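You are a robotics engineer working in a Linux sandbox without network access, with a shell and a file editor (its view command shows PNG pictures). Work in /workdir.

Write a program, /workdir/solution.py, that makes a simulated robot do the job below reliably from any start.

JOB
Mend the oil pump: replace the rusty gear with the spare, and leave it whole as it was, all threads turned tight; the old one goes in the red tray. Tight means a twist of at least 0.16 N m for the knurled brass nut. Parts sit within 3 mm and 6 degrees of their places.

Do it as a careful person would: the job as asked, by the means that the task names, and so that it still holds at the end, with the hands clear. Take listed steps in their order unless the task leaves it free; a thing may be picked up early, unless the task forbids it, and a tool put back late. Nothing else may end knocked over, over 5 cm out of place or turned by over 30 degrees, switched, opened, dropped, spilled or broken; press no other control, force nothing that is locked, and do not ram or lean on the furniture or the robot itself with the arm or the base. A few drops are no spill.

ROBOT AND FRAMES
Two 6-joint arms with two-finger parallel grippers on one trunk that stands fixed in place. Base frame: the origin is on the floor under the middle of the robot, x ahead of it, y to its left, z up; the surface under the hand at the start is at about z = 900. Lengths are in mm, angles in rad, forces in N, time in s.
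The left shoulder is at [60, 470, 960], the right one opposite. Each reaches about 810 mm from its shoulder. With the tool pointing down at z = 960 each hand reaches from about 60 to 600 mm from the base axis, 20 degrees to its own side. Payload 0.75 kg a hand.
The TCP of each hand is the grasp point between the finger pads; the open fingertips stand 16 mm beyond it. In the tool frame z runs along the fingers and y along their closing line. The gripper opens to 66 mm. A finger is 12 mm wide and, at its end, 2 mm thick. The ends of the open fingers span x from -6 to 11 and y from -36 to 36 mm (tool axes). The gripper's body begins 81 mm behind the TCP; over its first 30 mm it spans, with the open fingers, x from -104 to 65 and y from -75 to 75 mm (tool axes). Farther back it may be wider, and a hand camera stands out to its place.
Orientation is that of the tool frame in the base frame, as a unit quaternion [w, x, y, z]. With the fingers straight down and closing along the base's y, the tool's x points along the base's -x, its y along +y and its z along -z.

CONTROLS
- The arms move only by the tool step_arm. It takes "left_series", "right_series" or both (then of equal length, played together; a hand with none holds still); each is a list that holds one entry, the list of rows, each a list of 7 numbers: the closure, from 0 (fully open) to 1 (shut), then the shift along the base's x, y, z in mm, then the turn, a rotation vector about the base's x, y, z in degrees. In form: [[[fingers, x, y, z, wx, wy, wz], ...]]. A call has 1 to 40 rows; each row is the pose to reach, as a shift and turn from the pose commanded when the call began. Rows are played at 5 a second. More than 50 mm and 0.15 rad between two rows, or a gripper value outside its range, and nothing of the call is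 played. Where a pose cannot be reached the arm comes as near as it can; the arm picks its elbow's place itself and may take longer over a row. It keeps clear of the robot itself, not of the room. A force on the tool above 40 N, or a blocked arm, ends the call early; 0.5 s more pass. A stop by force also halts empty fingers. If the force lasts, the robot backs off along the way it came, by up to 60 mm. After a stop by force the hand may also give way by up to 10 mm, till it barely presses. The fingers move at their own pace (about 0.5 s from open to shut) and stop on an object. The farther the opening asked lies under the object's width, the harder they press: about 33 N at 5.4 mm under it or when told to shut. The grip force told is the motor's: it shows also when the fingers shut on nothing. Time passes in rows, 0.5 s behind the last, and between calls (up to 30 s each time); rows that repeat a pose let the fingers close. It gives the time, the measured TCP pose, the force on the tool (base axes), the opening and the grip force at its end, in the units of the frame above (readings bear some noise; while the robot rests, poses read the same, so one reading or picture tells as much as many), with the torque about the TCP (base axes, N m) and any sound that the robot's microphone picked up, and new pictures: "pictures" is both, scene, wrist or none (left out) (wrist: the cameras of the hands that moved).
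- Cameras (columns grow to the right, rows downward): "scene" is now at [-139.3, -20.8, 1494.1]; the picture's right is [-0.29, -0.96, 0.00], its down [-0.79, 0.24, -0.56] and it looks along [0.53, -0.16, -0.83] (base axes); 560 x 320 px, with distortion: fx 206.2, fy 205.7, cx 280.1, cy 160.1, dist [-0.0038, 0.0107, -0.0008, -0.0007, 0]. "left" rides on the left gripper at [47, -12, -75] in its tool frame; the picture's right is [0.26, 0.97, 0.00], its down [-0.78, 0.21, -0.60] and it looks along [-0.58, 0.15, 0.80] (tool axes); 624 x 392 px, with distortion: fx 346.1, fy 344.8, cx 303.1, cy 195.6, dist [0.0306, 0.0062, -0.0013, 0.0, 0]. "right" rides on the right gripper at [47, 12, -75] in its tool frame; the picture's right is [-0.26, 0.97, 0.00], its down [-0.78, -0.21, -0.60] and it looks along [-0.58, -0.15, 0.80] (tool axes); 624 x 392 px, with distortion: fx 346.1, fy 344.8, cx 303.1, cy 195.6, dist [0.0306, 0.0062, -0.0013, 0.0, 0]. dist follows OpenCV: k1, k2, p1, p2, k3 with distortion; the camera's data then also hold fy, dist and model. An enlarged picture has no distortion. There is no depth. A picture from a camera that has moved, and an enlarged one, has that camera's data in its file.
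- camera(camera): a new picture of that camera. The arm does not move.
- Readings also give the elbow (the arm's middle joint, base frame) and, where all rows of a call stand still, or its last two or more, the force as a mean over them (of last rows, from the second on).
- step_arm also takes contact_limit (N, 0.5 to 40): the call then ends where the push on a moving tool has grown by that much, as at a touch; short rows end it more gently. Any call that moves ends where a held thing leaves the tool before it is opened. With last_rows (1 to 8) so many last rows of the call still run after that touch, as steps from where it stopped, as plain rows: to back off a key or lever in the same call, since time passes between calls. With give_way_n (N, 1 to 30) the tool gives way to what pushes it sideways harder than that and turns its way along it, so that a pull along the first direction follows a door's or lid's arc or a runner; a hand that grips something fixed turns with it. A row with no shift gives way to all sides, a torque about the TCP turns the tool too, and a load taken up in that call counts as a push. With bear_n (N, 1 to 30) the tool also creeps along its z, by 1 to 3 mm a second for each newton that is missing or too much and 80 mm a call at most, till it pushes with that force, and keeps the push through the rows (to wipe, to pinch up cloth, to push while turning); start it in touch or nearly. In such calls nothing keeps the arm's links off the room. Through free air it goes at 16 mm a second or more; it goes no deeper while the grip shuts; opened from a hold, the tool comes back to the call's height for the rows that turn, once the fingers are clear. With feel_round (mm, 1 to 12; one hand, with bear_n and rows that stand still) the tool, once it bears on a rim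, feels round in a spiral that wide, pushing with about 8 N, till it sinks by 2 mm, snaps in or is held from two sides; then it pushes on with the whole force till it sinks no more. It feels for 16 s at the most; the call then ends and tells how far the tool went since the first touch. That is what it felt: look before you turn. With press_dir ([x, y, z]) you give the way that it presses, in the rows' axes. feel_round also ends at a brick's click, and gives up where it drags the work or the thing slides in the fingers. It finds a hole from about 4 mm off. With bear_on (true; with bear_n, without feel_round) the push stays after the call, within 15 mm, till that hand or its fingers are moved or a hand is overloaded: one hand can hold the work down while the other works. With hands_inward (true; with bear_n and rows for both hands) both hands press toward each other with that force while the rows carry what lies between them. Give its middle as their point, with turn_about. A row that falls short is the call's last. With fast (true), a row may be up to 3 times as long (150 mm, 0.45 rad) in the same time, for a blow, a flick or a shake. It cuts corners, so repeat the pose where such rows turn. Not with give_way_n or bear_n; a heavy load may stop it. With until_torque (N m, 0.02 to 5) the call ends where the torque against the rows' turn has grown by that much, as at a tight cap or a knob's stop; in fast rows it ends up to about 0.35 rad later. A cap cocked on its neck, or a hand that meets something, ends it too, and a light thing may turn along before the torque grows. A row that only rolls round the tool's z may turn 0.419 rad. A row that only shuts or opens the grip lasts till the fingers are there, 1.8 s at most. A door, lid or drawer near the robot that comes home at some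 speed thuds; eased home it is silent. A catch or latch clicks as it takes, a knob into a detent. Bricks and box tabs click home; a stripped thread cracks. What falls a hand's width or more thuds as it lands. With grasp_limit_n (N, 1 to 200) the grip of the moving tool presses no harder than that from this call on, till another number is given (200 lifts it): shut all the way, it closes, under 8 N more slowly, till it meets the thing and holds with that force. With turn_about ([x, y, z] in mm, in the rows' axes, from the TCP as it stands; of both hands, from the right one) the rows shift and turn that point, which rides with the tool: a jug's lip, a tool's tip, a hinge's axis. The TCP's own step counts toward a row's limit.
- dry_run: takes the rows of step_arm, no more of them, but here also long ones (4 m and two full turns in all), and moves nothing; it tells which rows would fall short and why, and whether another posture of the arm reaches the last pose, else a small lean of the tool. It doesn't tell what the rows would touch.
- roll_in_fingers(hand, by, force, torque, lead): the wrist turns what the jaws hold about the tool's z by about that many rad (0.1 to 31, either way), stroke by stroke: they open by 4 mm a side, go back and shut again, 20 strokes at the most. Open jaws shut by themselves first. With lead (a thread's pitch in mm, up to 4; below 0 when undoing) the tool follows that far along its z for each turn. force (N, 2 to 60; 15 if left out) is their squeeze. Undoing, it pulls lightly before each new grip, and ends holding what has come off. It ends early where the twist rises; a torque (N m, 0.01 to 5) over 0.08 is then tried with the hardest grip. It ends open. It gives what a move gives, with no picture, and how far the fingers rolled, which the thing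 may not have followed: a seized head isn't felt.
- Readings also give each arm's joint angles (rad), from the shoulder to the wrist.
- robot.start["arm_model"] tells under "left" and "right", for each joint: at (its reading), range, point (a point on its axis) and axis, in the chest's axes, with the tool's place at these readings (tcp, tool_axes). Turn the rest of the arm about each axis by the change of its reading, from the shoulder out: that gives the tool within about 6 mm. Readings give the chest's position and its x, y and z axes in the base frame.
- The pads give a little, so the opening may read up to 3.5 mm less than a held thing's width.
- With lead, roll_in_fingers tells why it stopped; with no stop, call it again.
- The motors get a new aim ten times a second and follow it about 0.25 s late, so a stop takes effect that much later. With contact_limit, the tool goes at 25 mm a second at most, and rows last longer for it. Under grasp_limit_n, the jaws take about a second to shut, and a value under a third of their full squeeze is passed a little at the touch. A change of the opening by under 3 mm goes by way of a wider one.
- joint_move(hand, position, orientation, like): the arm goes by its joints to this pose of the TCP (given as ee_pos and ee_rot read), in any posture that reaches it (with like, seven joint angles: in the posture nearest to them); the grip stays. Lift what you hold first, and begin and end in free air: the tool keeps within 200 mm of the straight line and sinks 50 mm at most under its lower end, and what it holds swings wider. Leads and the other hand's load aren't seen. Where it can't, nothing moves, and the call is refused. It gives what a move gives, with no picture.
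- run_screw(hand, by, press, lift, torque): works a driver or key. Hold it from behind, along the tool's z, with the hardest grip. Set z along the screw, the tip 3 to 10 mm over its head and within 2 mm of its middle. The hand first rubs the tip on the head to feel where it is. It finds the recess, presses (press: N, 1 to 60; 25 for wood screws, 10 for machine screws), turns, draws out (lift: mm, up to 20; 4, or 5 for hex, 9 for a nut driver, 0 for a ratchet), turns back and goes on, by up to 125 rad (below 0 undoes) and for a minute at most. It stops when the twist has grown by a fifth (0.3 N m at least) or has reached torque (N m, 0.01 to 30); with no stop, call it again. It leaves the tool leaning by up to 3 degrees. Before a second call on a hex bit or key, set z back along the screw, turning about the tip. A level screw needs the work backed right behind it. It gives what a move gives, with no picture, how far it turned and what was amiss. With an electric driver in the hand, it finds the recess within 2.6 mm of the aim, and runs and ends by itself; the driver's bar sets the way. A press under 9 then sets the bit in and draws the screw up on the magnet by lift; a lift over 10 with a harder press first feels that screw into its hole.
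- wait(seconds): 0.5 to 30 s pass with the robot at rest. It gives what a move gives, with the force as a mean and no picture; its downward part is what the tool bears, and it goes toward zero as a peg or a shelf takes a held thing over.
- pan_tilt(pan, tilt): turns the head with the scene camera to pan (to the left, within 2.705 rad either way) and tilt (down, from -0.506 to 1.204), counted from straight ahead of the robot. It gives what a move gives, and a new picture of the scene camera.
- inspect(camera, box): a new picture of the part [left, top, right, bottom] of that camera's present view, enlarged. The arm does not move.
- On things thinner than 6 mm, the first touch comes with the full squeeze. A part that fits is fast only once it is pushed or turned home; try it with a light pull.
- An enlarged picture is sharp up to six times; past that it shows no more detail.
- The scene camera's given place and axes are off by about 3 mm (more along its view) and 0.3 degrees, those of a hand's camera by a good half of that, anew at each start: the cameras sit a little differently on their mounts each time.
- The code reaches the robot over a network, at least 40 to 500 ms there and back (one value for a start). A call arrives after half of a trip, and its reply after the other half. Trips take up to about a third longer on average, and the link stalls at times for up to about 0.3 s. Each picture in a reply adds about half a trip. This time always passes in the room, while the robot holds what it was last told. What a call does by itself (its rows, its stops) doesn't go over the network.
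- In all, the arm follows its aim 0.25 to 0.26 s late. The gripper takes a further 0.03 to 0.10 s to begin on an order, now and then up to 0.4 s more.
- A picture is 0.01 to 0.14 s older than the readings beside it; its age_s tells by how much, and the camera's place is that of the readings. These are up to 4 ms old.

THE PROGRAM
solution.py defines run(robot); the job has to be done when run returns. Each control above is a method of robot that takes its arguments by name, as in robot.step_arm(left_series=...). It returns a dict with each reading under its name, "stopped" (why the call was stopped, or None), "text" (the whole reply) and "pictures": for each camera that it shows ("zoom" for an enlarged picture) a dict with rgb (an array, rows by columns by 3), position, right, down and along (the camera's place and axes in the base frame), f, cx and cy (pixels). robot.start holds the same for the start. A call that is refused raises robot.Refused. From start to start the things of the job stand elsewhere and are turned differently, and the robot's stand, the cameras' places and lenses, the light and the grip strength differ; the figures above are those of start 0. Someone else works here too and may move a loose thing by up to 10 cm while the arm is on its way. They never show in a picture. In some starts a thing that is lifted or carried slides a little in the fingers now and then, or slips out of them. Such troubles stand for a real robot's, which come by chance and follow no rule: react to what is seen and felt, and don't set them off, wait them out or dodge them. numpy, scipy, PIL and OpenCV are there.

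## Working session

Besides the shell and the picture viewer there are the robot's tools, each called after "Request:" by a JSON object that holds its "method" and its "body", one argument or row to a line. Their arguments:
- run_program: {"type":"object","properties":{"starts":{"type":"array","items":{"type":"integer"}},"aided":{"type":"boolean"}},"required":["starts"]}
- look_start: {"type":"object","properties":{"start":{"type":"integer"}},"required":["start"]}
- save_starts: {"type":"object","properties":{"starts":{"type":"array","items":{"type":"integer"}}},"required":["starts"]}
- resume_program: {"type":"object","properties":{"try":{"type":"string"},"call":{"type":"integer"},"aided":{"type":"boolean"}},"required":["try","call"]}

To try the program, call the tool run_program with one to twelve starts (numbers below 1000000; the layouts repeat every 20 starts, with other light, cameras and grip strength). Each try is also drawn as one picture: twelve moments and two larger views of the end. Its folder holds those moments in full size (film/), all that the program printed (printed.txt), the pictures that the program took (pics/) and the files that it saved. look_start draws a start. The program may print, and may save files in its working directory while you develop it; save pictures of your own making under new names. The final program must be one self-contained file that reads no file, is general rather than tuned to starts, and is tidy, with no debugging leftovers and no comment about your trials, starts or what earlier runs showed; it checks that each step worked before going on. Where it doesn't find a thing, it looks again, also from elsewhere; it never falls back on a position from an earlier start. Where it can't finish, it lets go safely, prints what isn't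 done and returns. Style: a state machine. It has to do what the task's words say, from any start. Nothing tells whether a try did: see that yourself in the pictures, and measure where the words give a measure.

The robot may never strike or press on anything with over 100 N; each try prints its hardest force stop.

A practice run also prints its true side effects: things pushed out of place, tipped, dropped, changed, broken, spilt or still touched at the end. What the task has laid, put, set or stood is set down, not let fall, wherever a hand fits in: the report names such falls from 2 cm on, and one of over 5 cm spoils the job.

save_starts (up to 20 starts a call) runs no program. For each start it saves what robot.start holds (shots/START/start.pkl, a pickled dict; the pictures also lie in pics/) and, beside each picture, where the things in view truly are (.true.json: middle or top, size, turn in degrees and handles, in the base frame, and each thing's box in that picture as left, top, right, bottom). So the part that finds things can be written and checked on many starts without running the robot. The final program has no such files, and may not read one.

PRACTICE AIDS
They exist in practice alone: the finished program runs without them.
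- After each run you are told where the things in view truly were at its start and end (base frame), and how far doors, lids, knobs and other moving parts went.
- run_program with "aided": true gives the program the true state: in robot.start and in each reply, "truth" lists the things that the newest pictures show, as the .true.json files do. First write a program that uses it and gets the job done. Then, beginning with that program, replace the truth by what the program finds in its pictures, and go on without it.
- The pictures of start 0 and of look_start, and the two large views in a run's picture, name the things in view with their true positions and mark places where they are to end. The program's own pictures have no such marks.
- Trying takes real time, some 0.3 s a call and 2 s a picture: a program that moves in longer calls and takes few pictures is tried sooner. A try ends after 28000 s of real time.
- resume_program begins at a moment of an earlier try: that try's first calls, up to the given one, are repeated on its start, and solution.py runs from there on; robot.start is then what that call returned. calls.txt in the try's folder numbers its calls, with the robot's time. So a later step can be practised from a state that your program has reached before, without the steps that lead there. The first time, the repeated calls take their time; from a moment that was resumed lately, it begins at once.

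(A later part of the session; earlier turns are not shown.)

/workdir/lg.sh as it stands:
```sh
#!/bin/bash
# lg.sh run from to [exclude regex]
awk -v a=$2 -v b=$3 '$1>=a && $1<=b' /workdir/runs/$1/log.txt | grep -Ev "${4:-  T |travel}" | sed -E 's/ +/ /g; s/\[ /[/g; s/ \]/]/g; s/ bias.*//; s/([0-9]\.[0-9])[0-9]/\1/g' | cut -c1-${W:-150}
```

Request:
{"method": "run_program", "body": {
  "starts": [57,58,59,60,61,62,63,64,65,66,67,68]
}}

```text
start 57: the program ran to its end; ended at 2028 s after 1107 calls; force stops 0; side effects: none; picture: runs/021_start57/film.png
truly, at the start (base frame, mm): oil pump body middle [420.0, -128.0, 932.0], turned -84.0 degrees; splined driving gear middle [418.0, -110.0, 952.0], turned -84.0 degrees; spare middle [341.0, 199.0, 924.0], turned 28.0 degrees; pump cover middle [420.0, -128.0, 957.0], turned -84.0 degrees; knurled brass nut middle [379.0, -80.0, 962.0], turned -84.0 degrees; knurled brass nut middle [450.0, -73.0, 962.0], turned -84.0 degrees; knurled brass nut middle [389.0, -184.0, 962.0], turned -84.0 degrees; knurled brass nut middle [461.0, -176.0, 962.0], turned -84.0 degrees; red tray top [589.0, 163.0, 904.0], turned -63.0 degrees; spare part block middle [410.0, 66.0, 909.0], turned -105.0 degrees; pliers handle middle [541.0, -63.0, 906.0], turned to -0.0 degrees (shut 0.0, open 14.0); circlip pliers middle [571.0, -81.0, 905.0], turned -90.0 degrees; red tray middle [589.0, 163.0, 915.0], turned -63.0 degrees; neutral switch middle [639.0, -147.0, 910.0], turned -135.0 degrees; breather middle [642.0, -167.0, 907.0], turned 37.0 degrees; washer middle [640.0, -188.0, 901.0], turned -90.0 degrees
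truly, at the end (base frame, mm): oil pump body middle [419.0, -129.0, 932.0], turned -84.0 degrees; splined driving gear middle [417.0, -111.0, 952.0], turned -84.0 degrees; spare middle [421.0, -147.0, 941.0], turned 21.0 degrees; pump cover middle [419.0, -129.0, 957.0], turned -84.0 degrees; knurled brass nut middle [378.0, -81.0, 962.0], turned -158.0 degrees; knurled brass nut middle [450.0, -73.0, 962.0], turned -37.0 degrees; knurled brass nut middle [389.0, -184.0, 962.0], turned -135.0 degrees; knurled brass nut middle [461.0, -176.0, 962.0], turned -37.0 degrees; rusty gear middle [580.0, 177.0, 928.0], turned -63.0 degrees; red tray top [589.0, 163.0, 904.0], turned -63.0 degrees; inspection cover middle [400.0, 460.0, 904.0], turned -90.0 degrees; leaflet middle [560.0, -464.0, 1033.0], turned -87.0 degrees; soak pan middle [615.0, 385.0, 925.0], turned -90.0 degrees; gauge lifter middle [680.0, 541.0, 1011.0], slid to -0.0 (shut 0.0, open 20.0)
truly, parts that move: pliers handle turns from 0 (shut) to 14 (open) degrees: -0 at the start, -0 to -0 on the way, -0 at the end; gauge lifter slides from 0 (shut) to 20 (open) mm: -0 at the start, -0 to -0 on the way, -0 at the end; spanners drawer slides from 0 (shut) to 400 (open) mm: 0 at the start, 0 to 0 on the way, 0 at the end; bearings drawer slides from 0 (shut) to 400 (open) mm: 0 at the start, 0 to 0 on the way, 0 at the end; hosed input shaft turns from 0 (shut) to 360 (open) degrees: -0 at the start, -0 to -0 on the way, -0 at the end
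[1107] The pump is mended and the rusty gear is in the red tray.

start 58: the program ran to its end; ended at 2122 s after 1315 calls; force stops 0; side effects: none; picture: runs/021_start58/film.png
truly, at the start (base frame, mm): oil pump body middle [446.0, -97.0, 932.0], turned -82.0 degrees; splined driving gear middle [444.0, -79.0, 952.0], turned -82.0 degrees; spare middle [435.0, 209.0, 924.0], turned 111.0 degrees; pump cover middle [446.0, -97.0, 957.0], turned -82.0 degrees; knurled brass nut middle [403.0, -50.0, 962.0], turned -82.0 degrees; knurled brass nut middle [475.0, -41.0, 962.0], turned -82.0 degrees; knurled brass nut middle [418.0, -153.0, 962.0], turned -82.0 degrees; knurled brass nut middle [489.0, -144.0, 962.0], turned -82.0 degrees; red tray top [572.0, 161.0, 904.0], turned -81.0 degrees; spare part block middle [357.0, 93.0, 909.0], turned -93.0 degrees; pliers handle middle [541.0, -63.0, 906.0], turned to -0.0 degrees (shut 0.0, open 14.0); circlip pliers middle [571.0, -81.0, 905.0], turned -90.0 degrees; red tray middle [572.0, 161.0, 915.0], turned -81.0 degrees; neutral switch middle [639.0, -147.0, 910.0], turned -135.0 degrees; breather middle [642.0, -167.0, 907.0], turned 37.0 degrees; washer middle [640.0, -188.0, 901.0], turned -90.0 degrees
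truly, at the end (base frame, mm): oil pump body middle [446.0, -97.0, 932.0], turned -82.0 degrees; splined driving gear middle [444.0, -79.0, 952.0], turned -82.0 degrees; pump cover middle [447.0, -96.0, 957.0], turned -82.0 degrees; knurled brass nut middle [403.0, -50.0, 962.0], turned -167.0 degrees; knurled brass nut middle [475.0, -41.0, 962.0], turned -100.0 degrees; knurled brass nut middle [418.0, -153.0, 962.0], turned -136.0 degrees; knurled brass nut middle [489.0, -144.0, 962.0], turned -65.0 degrees; rusty gear middle [564.0, 173.0, 928.0], turned -59.0 degrees; red tray top [572.0, 161.0, 904.0], turned -81.0 degrees; inspection cover middle [400.0, 460.0, 904.0], turned -90.0 degrees; leaflet middle [573.0, -473.0, 1033.0], turned -90.0 degrees; soak pan middle [615.0, 385.0, 925.0], turned -90.0 degrees
truly, parts that move: pliers handle turns from 0 (shut) to 14 (open) degrees: -0 at the start, -0 to -0 on the way, -0 at the end; gauge lifter slides from 0 (shut) to 20 (open) mm: -0 at the start, -0 to -0 on the way, -0 at the end; gauge needle turns from 0 (shut) to 270 (open) degrees: -0 at the start, -0 to -0 on the way, -0 at the end; spanners drawer slides from 0 (shut) to 400 (open) mm: 0 at the start, 0 to 0 on the way, 0 at the end
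[485] SCRAP_GEAR: the rusty gear slipped out of the fingers
[529] SCRAP_GEAR: the left arm stopped: stopped in row 8 (left hand): the held thing left the tool; the commanded pose is now the measured one
[531] the rusty gear slipped out of the fingers
[986] FIT_NUT: the nut 4 has not taken the thread
[1315] The pump is mended and the rusty gear is in the red tray.

start 59: the program ran to its end; ended at 2193 s after 1175 calls; force stops 0; side effects: none; picture: runs/021_start59/film.png
truly, at the start (base frame, mm): oil pump body middle [445.0, -127.0, 932.0], turned -81.0 degrees; splined driving gear middle [442.0, -109.0, 952.0], turned -81.0 degrees; spare middle [368.0, 40.0, 922.0], turned 129.0 degrees; pump cover middle [445.0, -127.0, 957.0], turned -81.0 degrees; knurled brass nut middle [400.0, -81.0, 962.0], turned -81.0 degrees; knurled brass nut middle [471.0, -70.0, 962.0], turned -81.0 degrees; knurled brass nut middle [418.0, -184.0, 962.0], turned -81.0 degrees; knurled brass nut middle [489.0, -172.0, 962.0], turned -81.0 degrees; red tray top [625.0, 149.0, 904.0], turned -111.0 degrees; spare part block middle [438.0, 84.0, 909.0], turned -84.0 degrees; pliers handle middle [591.0, -63.0, 906.0], turned to -0.0 degrees (shut 0.0, open 14.0); circlip pliers middle [621.0, -81.0, 905.0], turned -90.0 degrees; red tray middle [625.0, 149.0, 915.0], turned -111.0 degrees; leaflet middle [593.0, -459.0, 1033.0], turned -91.0 degrees; neutral switch middle [689.0, -147.0, 910.0], turned -135.0 degrees
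truly, at the end (base frame, mm): oil pump body middle [444.0, -127.0, 932.0], turned -80.0 degrees; splined driving gear middle [441.0, -109.0, 952.0], turned -80.0 degrees; spare middle [447.0, -145.0, 941.0], turned 174.0 degrees; pump cover middle [444.0, -127.0, 957.0], turned -81.0 degrees; knurled brass nut middle [400.0, -82.0, 962.0], turned -170.0 degrees; knurled brass nut middle [471.0, -70.0, 962.0], turned -53.0 degrees; knurled brass nut middle [417.0, -184.0, 962.0], turned -136.0 degrees; knurled brass nut middle [488.0, -172.0, 962.0], turned -51.0 degrees; rusty gear middle [628.0, 166.0, 928.0], turned -31.0 degrees; red tray top [625.0, 148.0, 904.0], turned -111.0 degrees; inspection cover middle [450.0, 460.0, 904.0], turned -90.0 degrees; leaflet middle [593.0, -459.0, 1033.0], turned -91.0 degrees
truly, parts that move: pliers handle turns from 0 (shut) to 14 (open) degrees: -0 at the start, -0 to -0 on the way, -0 at the end; spanners drawer slides from 0 (shut) to 400 (open) mm: 0 at the start, 0 to 0 on the way, 0 at the end; bearings drawer slides from 0 (shut) to 400 (open) mm: 0 at the start, 0 to 0 on the way, 0 at the end; hosed input shaft turns from 0 (shut) to 360 (open) degrees: -0 at the start, -0 to -0 on the way, -0 at the end
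[1175] The pump is mended and the rusty gear is in the red tray.

start 60: the program ran to its end; ended at 1696 s after 1049 calls; force stops 0; side effects: none; picture: runs/021_start60/film.png
truly, at the start (base frame, mm): oil pump body middle [429.0, -100.0, 932.0], turned -73.0 degrees; splined driving gear middle [424.0, -83.0, 952.0], turned -73.0 degrees; spare middle [369.0, 211.0, 924.0], turned 132.0 degrees; pump cover middle [429.0, -100.0, 957.0], turned -73.0 degrees; knurled brass nut middle [379.0, -61.0, 962.0], turned -73.0 degrees; knurled brass nut middle [448.0, -40.0, 962.0], turned -73.0 degrees; knurled brass nut middle [410.0, -160.0, 962.0], turned -73.0 degrees; knurled brass nut middle [479.0, -139.0, 962.0], turned -73.0 degrees; red tray top [579.0, 141.0, 904.0], turned -94.0 degrees; spare part block middle [367.0, 99.0, 909.0], turned -97.0 degrees; pliers handle middle [541.0, -62.0, 906.0], turned to -0.0 degrees (shut 0.0, open 14.0); red tray middle [579.0, 141.0, 915.0], turned -94.0 degrees; steel tongs middle [416.0, -936.0, 908.0], turned -90.0 degrees; circlip pliers middle [571.0, -81.0, 905.0], turned -90.0 degrees; leaflet middle [566.0, -451.0, 1033.0], turned -89.0 degrees
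truly, at the end (base frame, mm): oil pump body middle [429.0, -100.0, 932.0], turned -73.0 degrees; splined driving gear middle [424.0, -83.0, 952.0], turned -72.0 degrees; spare middle [434.0, -117.0, 941.0], turned -178.0 degrees; pump cover middle [429.0, -100.0, 957.0], turned -73.0 degrees; knurled brass nut middle [379.0, -61.0, 962.0], turned -162.0 degrees; knurled brass nut middle [448.0, -40.0, 962.0], turned -69.0 degrees; knurled brass nut middle [410.0, -160.0, 962.0], turned -116.0 degrees; knurled brass nut middle [479.0, -139.0, 962.0], turned -27.0 degrees; rusty gear middle [588.0, 154.0, 928.0], turned 60.0 degrees; red tray top [579.0, 140.0, 904.0], turned -94.0 degrees; inspection cover middle [400.0, 460.0, 904.0], turned -90.0 degrees; leaflet middle [566.0, -451.0, 1033.0], turned -89.0 degrees; soak pan middle [615.0, 385.0, 925.0], turned -90.0 degrees; gauge lifter middle [680.0, 541.0, 1011.0], slid to -0.0 (shut 0.0, open 20.0)
truly, parts that move: pliers handle turns from 0 (shut) to 14 (open) degrees: -0 at the start, -0 to -0 on the way, -0 at the end; gauge lifter slides from 0 (shut) to 20 (open) mm: -0 at the start, -0 to -0 on the way, -0 at the end; spanners drawer slides from 0 (shut) to 400 (open) mm: 0 at the start, 0 to 0 on the way, 0 at the end; hosed input shaft turns from 0 (shut) to 360 (open) degrees: -0 at the start, -0 to -0 on the way, -0 at the end
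[1049] The pump is mended and the rusty gear is in the red tray.

start 61: the program ran to its end; ended at 2432 s after 1300 calls; force stops 0; side effects: none; picture: runs/021_start61/film.png
truly, at the start (base frame, mm): oil pump body middle [463.0, -118.0, 932.0], turned -102.0 degrees; splined driving gear middle [467.0, -100.0, 952.0], turned -102.0 degrees; spare middle [434.0, 172.0, 922.0], turned -100.0 degrees; pump cover middle [463.0, -118.0, 957.0], turned -102.0 degrees; knurled brass nut middle [439.0, -60.0, 962.0], turned -102.0 degrees; knurled brass nut middle [509.0, -74.0, 962.0], turned -102.0 degrees; knurled brass nut middle [417.0, -161.0, 962.0], turned -102.0 degrees; knurled brass nut middle [488.0, -176.0, 962.0], turned -102.0 degrees; red tray top [618.0, 168.0, 904.0], turned -73.0 degrees; spare part block middle [422.0, 93.0, 909.0], turned -76.0 degrees; pliers handle middle [591.0, -62.0, 906.0], turned to -0.0 degrees (shut 0.0, open 14.0); steel tongs middle [466.0, -936.0, 908.0], turned -90.0 degrees; red tray middle [618.0, 168.0, 915.0], turned -73.0 degrees; leaflet middle [588.0, -462.0, 1033.0], turned -88.0 degrees; circlip pliers middle [621.0, -81.0, 905.0], turned -90.0 degrees
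truly, at the end (base frame, mm): oil pump body middle [463.0, -118.0, 932.0], turned -102.0 degrees; splined driving gear middle [467.0, -100.0, 952.0], turned -103.0 degrees; spare middle [460.0, -135.0, 941.0], turned 157.0 degrees; pump cover middle [464.0, -117.0, 957.0], turned -102.0 degrees; knurled brass nut middle [439.0, -59.0, 962.0], turned -7.0 degrees; knurled brass nut middle [509.0, -74.0, 962.0], turned -55.0 degrees; knurled brass nut middle [417.0, -161.0, 962.0], turned -162.0 degrees; knurled brass nut middle [488.0, -176.0, 962.0], turned -169.0 degrees; rusty gear middle [608.0, 181.0, 928.0], turned -60.0 degrees; red tray top [618.0, 168.0, 904.0], turned -73.0 degrees; inspection cover middle [450.0, 460.0, 904.0], turned -90.0 degrees; leaflet middle [588.0, -462.0, 1033.0], turned -88.0 degrees
truly, parts that move: pliers handle turns from 0 (shut) to 14 (open) degrees: -0 at the start, -0 to -0 on the way, -0 at the end; spanners drawer slides from 0 (shut) to 400 (open) mm: 0 at the start, 0 to 0 on the way, 0 at the end; bearings drawer slides from 0 (shut) to 400 (open) mm: 0 at the start, 0 to 0 on the way, 0 at the end
[1300] The pump is mended and the rusty gear is in the red tray.

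start 62: the program ran to its end; ended at 1864 s after 1101 calls; force stops 0; side effects: none; picture: runs/021_start62/film.png
truly, at the start (base frame, mm): oil pump body middle [421.0, -119.0, 932.0], turned -86.0 degrees; splined driving gear middle [420.0, -101.0, 952.0], turned -86.0 degrees; spare middle [361.0, 205.0, 924.0], turned -103.0 degrees; pump cover middle [421.0, -119.0, 957.0], turned -86.0 degrees; knurled brass nut middle [382.0, -69.0, 962.0], turned -86.0 degrees; knurled brass nut middle [454.0, -64.0, 962.0], turned -86.0 degrees; knurled brass nut middle [388.0, -173.0, 962.0], turned -86.0 degrees; knurled brass nut middle [460.0, -168.0, 962.0], turned -86.0 degrees; red tray top [580.0, 150.0, 904.0], turned -108.0 degrees; spare part block middle [353.0, 107.0, 909.0], turned -85.0 degrees; pliers handle middle [541.0, -63.0, 906.0], turned to -0.0 degrees (shut 0.0, open 14.0); circlip pliers middle [571.0, -81.0, 905.0], turned -90.0 degrees; leaflet middle [550.0, -448.0, 1033.0], turned -92.0 degrees; red tray middle [580.0, 150.0, 915.0], turned -108.0 degrees; neutral switch middle [639.0, -147.0, 910.0], turned -135.0 degrees; washer middle [640.0, -188.0, 901.0], turned -90.0 degrees
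truly, at the end (base frame, mm): oil pump body middle [421.0, -119.0, 932.0], turned -86.0 degrees; splined driving gear middle [419.0, -101.0, 952.0], turned -87.0 degrees; spare middle [422.0, -137.0, 941.0], turned -101.0 degrees; pump cover middle [420.0, -119.0, 957.0], turned -87.0 degrees; knurled brass nut middle [381.0, -69.0, 962.0], turned -169.0 degrees; knurled brass nut middle [453.0, -64.0, 962.0], turned -39.0 degrees; knurled brass nut middle [388.0, -173.0, 962.0], turned -140.0 degrees; knurled brass nut middle [460.0, -168.0, 962.0], turned -152.0 degrees; rusty gear middle [581.0, 173.0, 928.0], turned 56.0 degrees; red tray top [580.0, 150.0, 904.0], turned -108.0 degrees; inspection cover middle [400.0, 460.0, 904.0], turned -90.0 degrees; leaflet middle [550.0, -448.0, 1033.0], turned -92.0 degrees; soak pan middle [615.0, 385.0, 925.0], turned -90.0 degrees; spare part block middle [353.0, 107.0, 909.0], turned -85.0 degrees; gauge lifter middle [680.0, 541.0, 1011.0], slid to -0.0 (shut 0.0, open 20.0)
truly, parts that move: pliers handle turns from 0 (shut) to 14 (open) degrees: -0 at the start, -0 to -0 on the way, -0 at the end; gauge lifter slides from 0 (shut) to 20 (open) mm: -0 at the start, -0 to -0 on the way, -0 at the end; spanners drawer slides from 0 (shut) to 400 (open) mm: 0 at the start, 0 to 0 on the way, 0 at the end; hosed input shaft turns from 0 (shut) to 360 (open) degrees: -0 at the start, -0 to -0 on the way, -0 at the end
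[1101] The pump is mended and the rusty gear is in the red tray.

start 63: the program ran to its end; ended at 1319 s after 809 calls; force stops 0; side effects: none; picture: runs/021_start63/film.png
truly, at the start (base frame, mm): oil pump body middle [362.0, -137.0, 932.0], turned -112.0 degrees; splined driving gear middle [369.0, -120.0, 952.0], turned -112.0 degrees; spare middle [396.0, 143.0, 924.0], turned -142.0 degrees; pump cover middle [362.0, -137.0, 957.0], turned -112.0 degrees; knurled brass nut middle [348.0, -75.0, 962.0], turned -112.0 degrees; knurled brass nut middle [415.0, -102.0, 962.0], turned -112.0 degrees; knurled brass nut middle [309.0, -172.0, 962.0], turned -112.0 degrees; knurled brass nut middle [375.0, -199.0, 962.0], turned -112.0 degrees; red tray top [510.0, 83.0, 904.0], turned -92.0 degrees; spare part block middle [335.0, 50.0, 909.0], turned -90.0 degrees; pliers handle middle [491.0, -113.0, 906.0], turned to -0.0 degrees (shut 0.0, open 14.0); red tray middle [510.0, 83.0, 915.0], turned -92.0 degrees; circlip pliers middle [521.0, -131.0, 905.0], turned -90.0 degrees; neutral switch middle [589.0, -197.0, 910.0], turned -135.0 degrees; breather middle [592.0, -217.0, 907.0], turned 37.0 degrees; washer middle [590.0, -238.0, 901.0], turned -90.0 degrees
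truly, at the end (base frame, mm): oil pump body middle [362.0, -137.0, 932.0], turned -112.0 degrees; splined driving gear middle [368.0, -121.0, 952.0], turned -112.0 degrees; spare middle [355.0, -154.0, 941.0], turned -157.0 degrees; pump cover middle [361.0, -137.0, 957.0], turned -112.0 degrees; knurled brass nut middle [348.0, -75.0, 962.0], turned -32.0 degrees; knurled brass nut middle [415.0, -102.0, 962.0], turned -23.0 degrees; knurled brass nut middle [309.0, -172.0, 962.0], turned 160.0 degrees; knurled brass nut middle [375.0, -199.0, 962.0], turned -132.0 degrees; rusty gear middle [507.0, 101.0, 928.0], turned -48.0 degrees; red tray top [510.0, 82.0, 904.0], turned -92.0 degrees; inspection cover middle [350.0, 410.0, 904.0], turned -90.0 degrees; leaflet middle [490.0, -523.0, 1033.0], turned -94.0 degrees; gauge lifter middle [630.0, 491.0, 1011.0], slid to -0.0 (shut 0.0, open 20.0); soak pan middle [565.0, 335.0, 925.0], turned -90.0 degrees; dial gauge middle [645.0, 510.0, 1005.0], turned -90.0 degrees
truly, parts that move: pliers handle turns from 0 (shut) to 14 (open) degrees: -0 at the start, -0 to -0 on the way, -0 at the end; gauge lifter slides from 0 (shut) to 20 (open) mm: -0 at the start, -0 to -0 on the way, -0 at the end; bolted input shaft turns from 0 (shut) to 360 (open) degrees: 0 at the start, 0 to 0 on the way, 0 at the end; spanners drawer slides from 0 (shut) to 400 (open) mm: 0 at the start, 0 to 0 on the way, 0 at the end
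[809] The pump is mended and the rusty gear is in the red tray.

start 64: the program ran to its end; ended at 1293 s after 800 calls; force stops 0; side effects: none; picture: runs/021_start64/film.png
truly, at the start (base frame, mm): oil pump body middle [370.0, -130.0, 932.0], turned -89.0 degrees; splined driving gear middle [369.0, -112.0, 952.0], turned -89.0 degrees; spare middle [332.0, 94.0, 924.0], turned -134.0 degrees; pump cover middle [370.0, -130.0, 957.0], turned -89.0 degrees; knurled brass nut middle [333.0, -78.0, 962.0], turned -89.0 degrees; knurled brass nut middle [405.0, -77.0, 962.0], turned -89.0 degrees; knurled brass nut middle [335.0, -182.0, 962.0], turned -89.0 degrees; knurled brass nut middle [407.0, -181.0, 962.0], turned -89.0 degrees; red tray top [548.0, 217.0, 904.0], turned -82.0 degrees; spare part block middle [372.0, 232.0, 909.0], turned -94.0 degrees; pliers handle middle [542.0, 37.0, 906.0], turned to -0.0 degrees (shut 0.0, open 14.0); red tray middle [548.0, 217.0, 915.0], turned -82.0 degrees; circlip pliers middle [571.0, 19.0, 905.0], turned -90.0 degrees; leaflet middle [569.0, -342.0, 1033.0], turned -90.0 degrees
truly, at the end (base frame, mm): oil pump body middle [370.0, -130.0, 932.0], turned -89.0 degrees; splined driving gear middle [369.0, -112.0, 952.0], turned -89.0 degrees; spare middle [370.0, -148.0, 941.0], turned -164.0 degrees; pump cover middle [369.0, -131.0, 957.0], turned -89.0 degrees; knurled brass nut middle [333.0, -78.0, 962.0], turned 22.0 degrees; knurled brass nut middle [405.0, -77.0, 962.0], turned 23.0 degrees; knurled brass nut middle [335.0, -182.0, 962.0], turned -146.0 degrees; knurled brass nut middle [407.0, -181.0, 962.0], turned -73.0 degrees; rusty gear middle [547.0,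 232.0, 928.0], turned -30.0 degrees; red tray top [548.0, 217.0, 904.0], turned -82.0 degrees; inspection cover middle [400.0, 560.0, 904.0], turned -90.0 degrees; spare part block middle [372.0, 232.0, 909.0], turned -94.0 degrees; leaflet middle [569.0, -342.0, 1033.0], turned -90.0 degrees; soak pan middle [615.0, 485.0, 925.0], turned -90.0 degrees; red tray middle [548.0, 217.0, 915.0], turned -82.0 degrees
truly, parts that move: pliers handle turns from 0 (shut) to 14 (open) degrees: -0 at the start, -0 to -0 on the way, -0 at the end; spanners drawer slides from 0 (shut) to 400 (open) mm: 0 at the start, 0 to 0 on the way, 0 at the end; bearings drawer slides from 0 (shut) to 400 (open) mm: 0 at the start, 0 to 0 on the way, 0 at the end
[800] The pump is mended and the rusty gear is in the red tray.

start 65: the program ran to its end; ended at 1984 s after 1222 calls; force stops 0; side effects: none; picture: runs/021_start65/film.png
truly, at the start (base frame, mm): oil pump body middle [334.0, -28.0, 932.0], turned -104.0 degrees; splined driving gear middle [339.0, -10.0, 952.0], turned -104.0 degrees; spare middle [471.0, 51.0, 924.0], turned -155.0 degrees; pump cover middle [334.0, -28.0, 957.0], turned -104.0 degrees; knurled brass nut middle [312.0, 31.0, 962.0], turned -104.0 degrees; knurled brass nut middle [382.0, 14.0, 962.0], turned -104.0 degrees; knurled brass nut middle [287.0, -69.0, 962.0], turned -104.0 degrees; knurled brass nut middle [356.0, -87.0, 962.0], turned -104.0 degrees; red tray top [507.0, 184.0, 904.0], turned -76.0 degrees; spare part block middle [332.0, 187.0, 909.0], turned -82.0 degrees; pliers handle middle [491.0, -13.0, 906.0], turned to -0.0 degrees (shut 0.0, open 14.0); red tray middle [507.0, 184.0, 915.0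], turned -76.0 degrees; circlip pliers middle [521.0, -31.0, 905.0], turned -90.0 degrees; neutral switch middle [589.0, -97.0, 910.0], turned -135.0 degrees; breather middle [592.0, -117.0, 907.0], turned 37.0 degrees; washer middle [590.0, -138.0, 901.0], turned -90.0 degrees
truly, at the end (base frame, mm): oil pump body middle [334.0, -28.0, 932.0], turned -104.0 degrees; splined driving gear middle [338.0, -11.0, 952.0], turned -104.0 degrees; pump cover middle [334.0, -28.0, 957.0], turned -104.0 degrees; knurled brass nut middle [312.0, 31.0, 962.0], turned -108.0 degrees; knurled brass nut middle [382.0, 14.0, 962.0], turned 12.0 degrees; knurled brass nut middle [287.0, -69.0, 962.0], turned 172.0 degrees; knurled brass nut middle [356.0, -87.0, 962.0], turned -123.0 degrees; rusty gear middle [512.0, 199.0, 928.0], turned 0.0 degrees; red tray top [507.0, 184.0, 904.0], turned -76.0 degrees; inspection cover middle [350.0, 510.0, 904.0], turned -90.0 degrees; leaflet middle [503.0, -418.0, 1033.0], turned -91.0 degrees; spare part block middle [332.0, 187.0, 909.0], turned -82.0 degrees; soak pan middle [565.0, 435.0, 925.0], turned -90.0 degrees; gauge lifter middle [630.0, 591.0, 1011.0], slid to -0.0 (shut 0.0, open 20.0); spanners drawer middle [409.0, -550.0, 740.0], slid to 0.0 (shut 0.0, open 400.0); red tray middle [507.0, 184.0, 915.0], turned -76.0 degrees
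truly, parts that move: pliers handle turns from 0 (shut) to 14 (open) degrees: -0 at the start, -0 to -0 on the way, -0 at the end; spanners drawer slides from 0 (shut) to 400 (open) mm: 0 at the start, 0 to 0 on the way, 0 at the end; gauge lifter slides from 0 (shut) to 20 (open) mm: -0 at the start, -0 to -0 on the way, -0 at the end
[636] FIT_COVER: the right arm stopped: stopped in row 9 (right hand): the held thing left the tool; the commanded pose is now the measured one
[637] the cover slipped out of the fingers
[699] FIT_NUT: the nut 1 is not where it was
[1222] The pump is mended and the rusty gear is in the red tray.

start 66: the program ran to its end; ended at 2300 s after 1345 calls; force stops 0; side effects: none; picture: runs/021_start66/film.png
truly, at the start (base frame, mm): oil pump body middle [389.0, -52.0, 932.0], turned -100.0 degrees; splined driving gear middle [392.0, -34.0, 952.0], turned -100.0 degrees; spare middle [405.0, 281.0, 924.0], turned 151.0 degrees; pump cover middle [389.0, -52.0, 957.0], turned -100.0 degrees; knurled brass nut middle [362.0, 5.0, 962.0], turned -100.0 degrees; knurled brass nut middle [433.0, -7.0, 962.0], turned -100.0 degrees; knurled brass nut middle [344.0, -97.0, 962.0], turned -100.0 degrees; knurled brass nut middle [415.0, -110.0, 962.0], turned -100.0 degrees; red tray top [546.0, 160.0, 904.0], turned -85.0 degrees; spare part block middle [361.0, 139.0, 909.0], turned -85.0 degrees; red tray middle [546.0, 160.0, 915.0], turned -85.0 degrees; pliers handle middle [541.0, -12.0, 906.0], turned to -0.0 degrees (shut 0.0, open 14.0); circlip pliers middle [571.0, -31.0, 905.0], turned -90.0 degrees; inspection cover middle [400.0, 510.0, 904.0], turned -90.0 degrees; neutral switch middle [639.0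, -96.0, 910.0], turned -135.0 degrees; breather middle [642.0, -117.0, 907.0], turned 37.0 degrees
truly, at the end (base frame, mm): oil pump body middle [387.0, -53.0, 932.0], turned -99.0 degrees; splined driving gear middle [390.0, -35.0, 952.0], turned -108.0 degrees; spare middle [385.0, -70.0, 941.0], turned 163.0 degrees; pump cover middle [388.0, -52.0, 957.0], turned -99.0 degrees; knurled brass nut middle [360.0, 4.0, 962.0], turned -52.0 degrees; knurled brass nut middle [431.0, -7.0, 962.0], turned -75.0 degrees; knurled brass nut middle [344.0, -98.0, 962.0], turned 173.0 degrees; knurled brass nut middle [415.0, -110.0, 962.0], turned -87.0 degrees; rusty gear middle [539.0, 173.0, 928.0], turned -27.0 degrees; red tray top [546.0, 160.0, 904.0], turned -85.0 degrees; inspection cover middle [400.0, 510.0, 904.0], turned -90.0 degrees; leaflet middle [555.0, -426.0, 1033.0], turned -90.0 degrees; spare part block middle [361.0, 139.0, 909.0], turned -85.0 degrees; soak pan middle [615.0, 435.0, 925.0], turned -90.0 degrees
truly, parts that move: pliers handle turns from 0 (shut) to 14 (open) degrees: -0 at the start, -0 to -0 on the way, -0 at the end; spanners drawer slides from 0 (shut) to 400 (open) mm: 0 at the start, 0 to 0 on the way, 0 at the end
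[711] FIT_COVER: the cover catches 28 mm over its seat
[1345] The pump is mended and the rusty gear is in the red tray.

start 67: the program ran to its end; ended at 1364 s after 684 calls; force stops 0; side effects: none; picture: runs/021_start67/film.png
truly, at the start (base frame, mm): oil pump body middle [453.0, -101.0, 932.0], turned -72.0 degrees; splined driving gear middle [447.0, -84.0, 952.0], turned -72.0 degrees; spare middle [472.0, 195.0, 924.0], turned 172.0 degrees; pump cover middle [453.0, -101.0, 957.0], turned -72.0 degrees; knurled brass nut middle [402.0, -63.0, 962.0], turned -72.0 degrees; knurled brass nut middle [471.0, -41.0, 962.0], turned -72.0 degrees; knurled brass nut middle [435.0, -162.0, 962.0], turned -72.0 degrees; knurled brass nut middle [503.0, -139.0, 962.0], turned -72.0 degrees; red tray top [636.0, 142.0, 904.0], turned -102.0 degrees; spare part block middle [449.0, 82.0, 909.0], turned -96.0 degrees; steel tongs middle [465.0, -936.0, 908.0], turned -90.0 degrees; leaflet middle [592.0, -472.0, 1033.0], turned -92.0 degrees; pliers handle middle [591.0, -63.0, 906.0], turned to -0.0 degrees (shut 0.0, open 14.0); red tray middle [636.0, 142.0, 915.0], turned -102.0 degrees; circlip pliers middle [621.0, -81.0, 905.0], turned -90.0 degrees
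truly, at the end (base frame, mm): oil pump body middle [453.0, -101.0, 932.0], turned -72.0 degrees; splined driving gear middle [447.0, -85.0, 952.0], turned -72.0 degrees; spare middle [459.0, -119.0, 941.0], turned 153.0 degrees; pump cover middle [569.0, -768.0, 938.0], turned -16.0 degrees; knurled brass nut middle [441.0, -252.0, 909.0], turned -149.0 degrees; knurled brass nut middle [463.0, -340.0, 909.0], turned -98.0 degrees; knurled brass nut middle [422.0, -291.0, 909.0], turned -122.0 degrees; knurled brass nut middle [464.0, -291.0, 909.0], turned -16.0 degrees; rusty gear middle [635.0, 158.0, 928.0], turned -61.0 degrees; red tray top [637.0, 142.0, 904.0], turned -102.0 degrees; inspection cover middle [450.0, 460.0, 904.0], turned -90.0 degrees; leaflet middle [592.0, -472.0, 1033.0], turned -92.0 degrees
truly, parts that move: pliers handle turns from 0 (shut) to 14 (open) degrees: -0 at the start, -0 to -0 on the way, -0 at the end; spanners drawer slides from 0 (shut) to 400 (open) mm: 0 at the start, 0 to 0 on the way, 0 at the end; heater dial turns from 0 (shut) to 90 (open) degrees: 0 at the start, 0 to 0 on the way, 0 at the end; bearings drawer slides from 0 (shut) to 400 (open) mm: 0 at the start, 0 to 0 on the way, 0 at the end; bolt shank slides from 0 (shut) to 42 (open) mm: 0 at the start, 0 to 0 on the way, 0 at the end; hosed input shaft turns from 0 (shut) to 360 (open) degrees: -0 at the start, -0 to -0 on the way, -0 at the end
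[503] LIFT_COVER: the cover met nothing to rest on where it should
[508] LIFT_COVER: the right hand cannot set the cover down there
[530] LIFT_COVER: no hand can take the cover as it lies
[663] FIT_COVER: no hand can take the cover as it lies
[667] FIT_COVER: no hand can take the cover as it lies
[671] FIT_COVER: no hand can take the cover as it lies
[675] FIT_COVER: no hand can take the cover as it lies
[679] FIT_COVER: no hand can take the cover as it lies
[682] FIT_COVER: no hand can take the cover as it lies
[684] Not done: FIT_COVER cover, FIT_NUT nut 1, FIT_NUT nut 2, FIT_NUT nut 3, FIT_NUT nut 4, INSPECT

start 68: the program ran to its end; ended at 1480 s after 824 calls; force stops 0; side effects: none; picture: runs/021_start68/film.png
truly, at the start (base frame, mm): oil pump body middle [338.0, -126.0, 932.0], turned -102.0 degrees; splined driving gear middle [341.0, -108.0, 952.0], turned -102.0 degrees; spare middle [464.0, -27.0, 924.0], turned 174.0 degrees; pump cover middle [338.0, -126.0, 957.0], turned -102.0 degrees; knurled brass nut middle [313.0, -68.0, 962.0], turned -102.0 degrees; knurled brass nut middle [383.0, -82.0, 962.0], turned -102.0 degrees; knurled brass nut middle [292.0, -170.0, 962.0], turned -102.0 degrees; knurled brass nut middle [363.0, -184.0, 962.0], turned -102.0 degrees; red tray top [508.0, 110.0, 904.0], turned -63.0 degrees; spare part block middle [345.0, 94.0, 909.0], turned -110.0 degrees; red tray middle [508.0, 110.0, 915.0], turned -63.0 degrees; pliers handle middle [491.0, -112.0, 906.0], turned to -0.0 degrees (shut 0.0, open 14.0); circlip pliers middle [521.0, -131.0, 905.0], turned -90.0 degrees; neutral switch middle [589.0, -196.0, 910.0], turned -135.0 degrees; breather middle [592.0, -217.0, 907.0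], turned 37.0 degrees; washer middle [590.0, -238.0, 901.0], turned -90.0 degrees
truly, at the end (base frame, mm): oil pump body middle [338.0, -126.0, 932.0], turned -102.0 degrees; splined driving gear middle [341.0, -109.0, 952.0], turned -102.0 degrees; spare middle [334.0, -144.0, 941.0], turned -175.0 degrees; pump cover middle [338.0, -126.0, 957.0], turned -101.0 degrees; knurled brass nut middle [313.0, -68.0, 962.0], turned -14.0 degrees; knurled brass nut middle [383.0, -82.0, 962.0], turned -22.0 degrees; knurled brass nut middle [292.0, -170.0, 962.0], turned 168.0 degrees; knurled brass nut middle [363.0, -184.0, 962.0], turned -96.0 degrees; rusty gear middle [496.0, 118.0, 928.0], turned -43.0 degrees; red tray top [508.0, 109.0, 904.0], turned -63.0 degrees; inspection cover middle [350.0, 410.0, 904.0], turned -90.0 degrees; leaflet middle [509.0, -522.0, 1033.0], turned -88.0 degrees; gauge lifter middle [630.0, 491.0, 1011.0], slid to -0.0 (shut 0.0, open 20.0); soak pan middle [565.0, 335.0, 925.0], turned -90.0 degrees; dial gauge middle [645.0, 510.0, 1005.0], turned -90.0 degrees
truly, parts that move: pliers handle turns from 0 (shut) to 14 (open) degrees: -0 at the start, -0 to -0 on the way, -0 at the end; gauge lifter slides from 0 (shut) to 20 (open) mm: -0 at the start, -0 to -0 on the way, -0 at the end
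[824] The pump is mended and the rusty gear is in the red tray.
```

```bash
cd /workdir; W=200 ./lg.sh 021_start67 470 535 "screw|regrip|creep|settle|took" | head -90
```

```text
 470 942.8 watch nut 4 41 0.5 slid 50 0.7 [-0.2 -0.0 2.0 0.3 1. 4.0]
 472 944.6 watch nut 4 50 0.7 slid 51 0.7 [-0. -0.0 -0. 0.0 -0. -0.0]
 474 947.5 probe 934.1 gone 2.5 lag 0.7 push 3.4 [0.4 -0.5]
 475 948.5 probe 931.3 gone 2.9 lag 0.2 push 4.3 [0.6 0.3]
 476 949.6 probe 929.3 gone 2.0 lag 0.6 push 3.9 [0.6 0.4]
 477 950.6 probe 926.6 gone 2.7 lag 0.3 push 4.0 [1.3 0.7]
 478 951.7 probe 924.5 gone 2.1 lag 0.6 push 3.8 [0.8 0.7]
 479 952.8 probe 923.8 gone 0.7 lag 2.3 push 5.4 [-0.1 -0.0]
 480 953.8 probe 923.6 gone 0.1 lag 4.6 push 8.3 [-0.8 -0.1]
 481 954.9 probe 923.3 gone 0.3 lag 6.7 push 11.5 [-1.6 -0.3]
 485 959.2 sight nut 4 64 0.8 [-2.2 -0.0 1.2 0.3 -0.2 -0.0]
 485 959.2 == LIFT_COVER cover cpu 26
 486 963.2 right travel to [451. -100. 1017.] room 20 of 1
 488 968.1 right picks cover lean 6 roll 1.1 effort 29
 495 979.7 watch cover 148 0.5 slid 148 0.5 [0.3 -0.0 -0.1 -0.0 -0. 0.5]
 496 983.8 park cover at [470. -780. 900.] tilts (0,)
 496 983.8 right travel to [472. -786. 982.] room 20 of 6
 498 992.5 watch cover 193 0.7 slid 195 0.7 [-0.0 -0.0 0.1 0.0 0.0 -0.0]
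 500 994.1 watch cover 194 0.7 slid 195 0.7 [-0.0 0. 0.0 0.0 -0.0 -0.0]
 502 998.2 probe 941.6 gone 0.3 lag 4.6 push 7.5 [0.4 0.1]
 503 999.2 probe 940.7 gone 0.9 lag 6.1 push 11.7 [-0.0 0.1]
 503 999.2 !! LIFT_COVER: the cover met nothing to rest on where it should
 506 1004.0 == LIFT_COVER cover cpu 31
 506 1004.0 park cover at [574. -770. 923.] tilts (np.float64(10.0), np.float64(20.0))
 506 1004.0 right travel to [558. -770. 1001.] room 17 of 8
 508 1032.7 watch cover 153 0.5 slid 183 0.6 [-0.3 -0.2 0.0 1.2 -1.2 1.0]
 508 1032.7 !! LIFT_COVER: the right hand cannot set the cover down there
 511 1037.4 == LIFT_COVER cover cpu 53
 511 1037.4 park cover at [574. -770. 925.] tilts (np.float64(10.0), np.float64(20.0))
 511 1037.4 right travel to [559. -768. 1004.] room 16 of 3
 513 1065.2 watch cover 176 0.6 slid 177 0.6 [0.0 0.0 0.0 -0.1 -0.1 -0.1]
 515 1067.2 watch cover 176 0.6 slid 175 0.6 [0.0 0.0 0.0 -0.0 -0.0 -0.0]
 517 1071.7 probe 952.8 gone 0.4 lag -5.5 push 1.2 [0.4 -0.9]
 518 1072.7 probe 952.7 gone 0.1 lag -3.2 push 2.3 [0.1 -0.9]
 519 1073.8 probe 952.3 gone 0.4 lag -1.2 push 2.9 [0.2 -0.9]
 520 1074.9 probe 950.6 gone 1.6 lag -0.4 push 3.7 [-0.0 -0.6]
 521 1076.0 probe 950.3 gone 0.3 lag 1.7 push 3.2 [-0.1 -0.4]
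 522 1077.1 probe 949.7 gone 0.6 lag 3.5 push 9.5 [-0.1 -0.3]
 523 1078.1 probe 949.7 gone 0.0 lag 5.9 push 7.2 [-0.1 -0.4]
 527 1082.3 sight cover 161 0.6 [-2.2 0.9 -0.8 -6.7 -3.7 -0.8]
 527 1082.3 right travel to [533. -747. 1027.] room 20 of 7
 530 1091.5 sight cover 222 0.8 [0.3 -0.6 -0.1 -0.1 0.6 -0.0]
 530 1091.5 !! LIFT_COVER: no hand can take the cover as it lies
 532 1094.4 == SCRAP_GEAR rusty gear cpu 81
 532 1094.4 relay rusty gear right -> left at [370. 10. 900.] tilts (0,)
 532 1094.4 right travel to [424. -127. 1031.] room 5 of 8
 535 1104.5 right travel to [456. -123. 1011.] room 20 of 1
```

View /workdir/runs/021_start67/film.png

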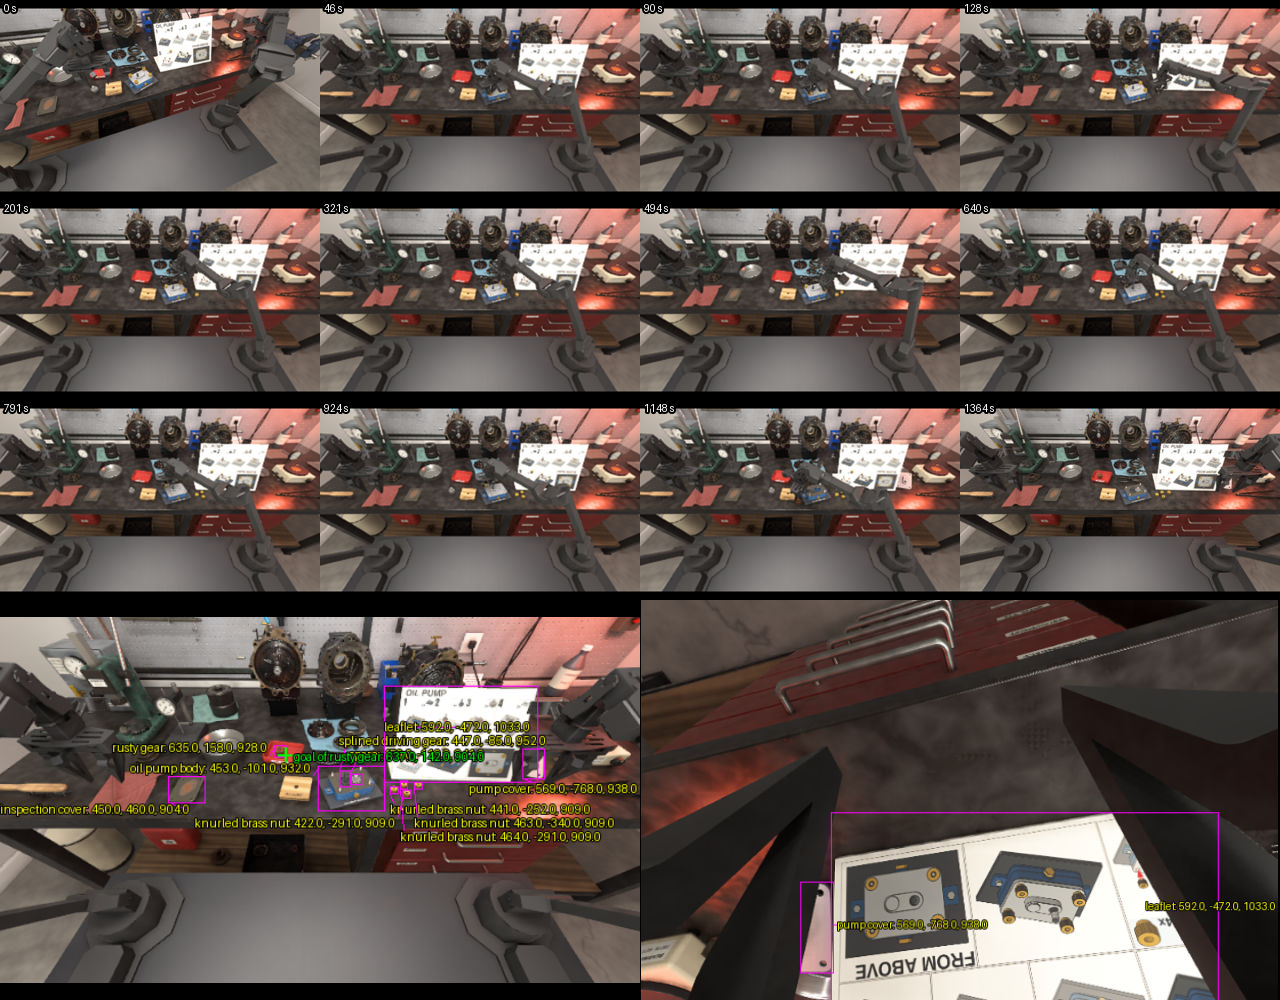

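```bash
cd /workdir; grep -h "park cover" runs/01[89]_*/log.txt runs/02[01]_*/log.txt -H | sed -E 's/ +/ /g; s/runs.//; s/.log.txt//' | cut -c1-90; cat rp.py; sed -n '/^class Map/,$p' src/b_vision.py
```

```text
018_start20: 394 747.0 park cover at [ 370. -350. 900.] tilts (0,)
018_start20: 739 1371.8 park cover at [ 370. -350. 900.] tilts (0,)
018_start21: 496 958.7 park cover at [ 420. -420. 900.] tilts (0,)
018_start23: 279 569.9 park cover at [ 320. -420. 900.] tilts (0,)
018_start24: 272 584.3 park cover at [ 380. -390. 900.] tilts (0,)
018_start25: 552 926.3 park cover at [ 330. -290. 900.] tilts (0,)
018_start26: 489 810.6 park cover at [ 380. -330. 900.] tilts (0,)
018_start27: 448 874.2 park cover at [ 410. -370. 900.] tilts (0,)
018_start29: 387 773.9 park cover at [ 420. -430. 900.] tilts (0,)
018_start30: 266 556.9 park cover at [ 320. -430. 900.] tilts (0,)
018_start35: 335 706.2 park cover at [ 370. -380. 900.] tilts (0,)
018_start36: 383 687.5 park cover at [ 420. -350. 900.] tilts (0,)
018_start37: 361 768.5 park cover at [ 360. -380. 900.] tilts (0,)
019_start22: 366 751.7 park cover at [ 360. -400. 900.] tilts (0,)
019_start28: 269 485.7 park cover at [ 310. -380. 900.] tilts (0,)
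019_start31: 469 808.1 park cover at [ 350. -350. 900.] tilts (0,)
019_start32: 286 621.4 park cover at [ 370. -380. 900.] tilts (0,)
019_start33: 484 924.4 park cover at [ 370. -330. 900.] tilts (0,)
019_start34: 269 506.1 park cover at [ 320. -480. 900.] tilts (0,)
019_start38: 423 781.4 park cover at [ 390. -320. 900.] tilts (0,)
019_start39: 388 711.4 park cover at [ 410. -460. 900.] tilts (0,)
019_start40: 402 765.5 park cover at [ 380. -350. 900.] tilts (0,)
019_start45: 342 654.3 park cover at [ 310. -280. 900.] tilts (0,)
019_start50: 272 509.0 park cover at [ 320. -440. 900.] tilts (0,)
019_start55: 329 573.9 park cover at [ 370. -390. 900.] tilts (0,)
020_start41: 461 756.2 park cover at [ 410. -390. 900.] tilts (0,)
020_start42: 377 741.9 park cover at [ 370. -380. 900.] tilts (0,)
020_start43: 282 569.8 park cover at [ 320. -410. 900.] tilts (0,)
020_start44: 276 505.8 park cover at [ 380. -380. 900.] tilts (0,)
020_start46: 537 895.7 park cover at [ 370. -300. 900.] tilts (0,)
020_start47: 512 865.7 park cover at [ 410. -360. 900.] tilts (0,)
020_start48: 273 483.5 park cover at [ 330. -410. 900.] tilts (0,)
020_start49: 426 778.4 park cover at [ 420. -420. 900.] tilts (0,)
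020_start49: 445 806.7 park cover at [ 420. -420. 900.] tilts (0,)
020_start51: 514 932.6 park cover at [ 360. -350. 900.] tilts (0,)
020_start52: 271 608.4 park cover at [ 360. -400. 900.] tilts (0,)
020_start53: 477 918.1 park cover at [ 370. -290. 900.] tilts (0,)
020_start56: 342 662.0 park cover at [ 430. -350. 900.] tilts (0,)
021_start57: 377 734.8 park cover at [ 370. -400. 900.] tilts (0,)
021_start58: 458 739.9 park cover at [ 380. -320. 900.] tilts (0,)
021_start59: 413 793.3 park cover at [ 410. -410. 900.] tilts (0,)
021_start60: 382 643.3 park cover at [ 380. -360. 900.] tilts (0,)
021_start61: 443 825.4 park cover at [ 400. -400. 900.] tilts (0,)
021_start62: 360 645.4 park cover at [ 380. -390. 900.] tilts (0,)
021_start63: 268 477.8 park cover at [ 320. -430. 900.] tilts (0,)
021_start64: 269 473.6 park cover at [ 380. -390. 900.] tilts (0,)
021_start65: 535 879.2 park cover at [ 310. -290. 900.] tilts (0,)
021_start66: 503 867.1 park cover at [ 370. -300. 900.] tilts (0,)
021_start67: 496 983.8 park cover at [ 470. -780. 900.] tilts (0,)
021_start67: 506 1004.0 park cover at [ 574. -770. 923.] tilts (np.float64(10.0), np.float
021_start67: 511 1037.4 park cover at [ 574. -770. 925.] tilts (np.float64(10.0), np.float
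021_start68: 278 549.4 park cover at [ 320. -380. 900.] tilts (0,)
# replay helpers: job from a checkpoint, views of a run
from dev import *
import dev,io,zlib,base64
def _G(*a): return Grip(*a) if len(a)==5 else Grip(a[0],a[1]-5,a[1]+2,a[1]+15,a[2])
class _GG:
    def __new__(c,*a): return _G(*a)
class _U(pickle.Unpickler):
    def persistent_load(s,k): return None if k in('robot','none') else _GG if k=='Grip' else getattr(dev,k)
    def find_class(s,m,n):
        if n=="Grip": return _GG
        return getattr(dev,n) if hasattr(dev,n) and not m.startswith(('numpy','collections','builtins')) else super().find_class(m,n)
dev.log=lambda *a:None; dev.show=lambda *a:None; dev.UNITS=UNITS=np.r_[1,1,1,[1/DEG]*3]
def job_at(run,call):
    d=f'/workdir/runs/{run}'; n=max(k for k in (int(f.split('ck_')[1][:-4]) for f in glob.glob(d+'/ck_*.b64')) if k<=call)
    b,_,_=pickle.loads(zlib.decompress(base64.b64decode(open(f'{d}/ck_{n}.b64').read()))); return _U(io.BytesIO(b)).load()
_P={}
def hand_at(run,call,ck=None):
    """a hand whose look() gives the picture of that call"""
    if run not in _P:
        L,o=run_pics(f'/workdir/runs/{run}'); _P[run]=L,{x[0]:x for x in o}
    L,o=_P[run]; _,n,k,last,cam,f=o[call]; job=job_at(run,ck or call); h=next(h for h in job.hands if h.side==cam)
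    h.note(last)
    class R:
        def camera(s,camera): return {'pictures':{camera:loadpic(f)}}
    h.robot=R(); return job,h
class Map:
    """A view laid out on a level plane in front of the robot. Its tints are redness, yellowness and
    brightness, each counted from that of the bare bench."""

    CELL = 2.5

    def __init__(self, view, z):
        x, y = np.meshgrid(np.arange(120, 800, self.CELL), np.arange(-800, 700, self.CELL), indexing="ij")
        self.points = np.dstack([x, y, np.full(x.shape, z)])
        self.eye = view.T[:3, 3]
        seen = apply(inv(view.T), self.points)
        uv = view.pixels(seen).astype(np.float32)
        self.shown = view.shows(uv) & (seen[..., 2] > 20)
        rgb = cv2.remap(cv2.GaussianBlur(view.rgb, (0, 0), 0.7), uv[..., 0], uv[..., 1], cv2.INTER_LINEAR).astype(np.float32)
        total = rgb.sum(2) + 30
        self.tints = np.dstack([(rgb[..., 0] - rgb[..., 1]) / total, (rgb[..., 1] - rgb[..., 2]) / total, np.log(total) / 5])
        ahead = self.shown & (np.abs(x - 450) < 170) & (np.abs(y) < 500)
        if ahead.any():
            self.tints -= np.median(self.tints[ahead], 0)

    def blurred(self, values, mm):
        return cv2.GaussianBlur((values * self.shown).astype(np.float32), (0, 0), mm / self.CELL)

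    def blobs(self, tint, radius, known, near=None):
        """Places of patches with that tint and about that size, the likeliest first.
        What the known solids account for counts less."""
        off = np.minimum(self.tints - tint, [1, 1, 0.03])
        like = np.exp(-(off ** 2).sum(2) / (2 * 0.06 ** 2))
        score = self.blurred(like, radius / 2) - self.blurred(like, radius * 1.3)
        window = np.ones((2 * int(radius / self.CELL) + 1,) * 2, np.uint8)
        peaks = (score >= cv2.dilate(score, window)) & (score > 0.04)
        points, score = self.points[peaks], score[peaks]
        score[np.any([solid.hides(self.eye, points) for solid in known] or [score < 0], 0)] *= 0.4
        if near is not None:
            score = score * (0.2 + np.exp(-((points - near)[:, :2] ** 2).sum(1) / 150.0 ** 2))
        return points[np.argsort(-score)]

    def roughness(self):
        """How much outline there is round each cell: little on the bare bench."""
        slope = np.linalg.norm(np.gradient(self.tints, axis=(0, 1)), axis=0).max(2)
        return self.blurred(np.clip(slope - 0.008, 0, 0.02) / 0.02, 12)

    def brink(self, point):
        """The bench's front edge before a point on it, where the lit top ends: (a point of the edge, the way inward)."""
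        out, side = np.meshgrid(np.arange(60, 300, self.CELL), np.arange(-250, 400, 5.0), indexing="ij")
        brinks = []
        for inward in map(level, np.arange(-20, 21, 2) * DEG):
            at = point - out[..., None] * inward + side[..., None] * np.cross(Z, inward)
            cell = ((at - self.points[0, 0]) / self.CELL).astype(np.float32)
            light = cv2.remap(self.tints[..., 2], cell[..., 1], cell[..., 0], cv2.INTER_LINEAR, borderMode=cv2.BORDER_REPLICATE)
            profile = np.median(light, 1)
            k = (profile < np.median(profile[:10]) - 0.035).argmax()
            brinks.append(((np.diff(profile[max(k - 3, 0):k + 4]) ** 2).sum(), point - out[k, 0] * inward, inward))
        return max(brinks, key=lambda brink: brink[0])[1:]
```

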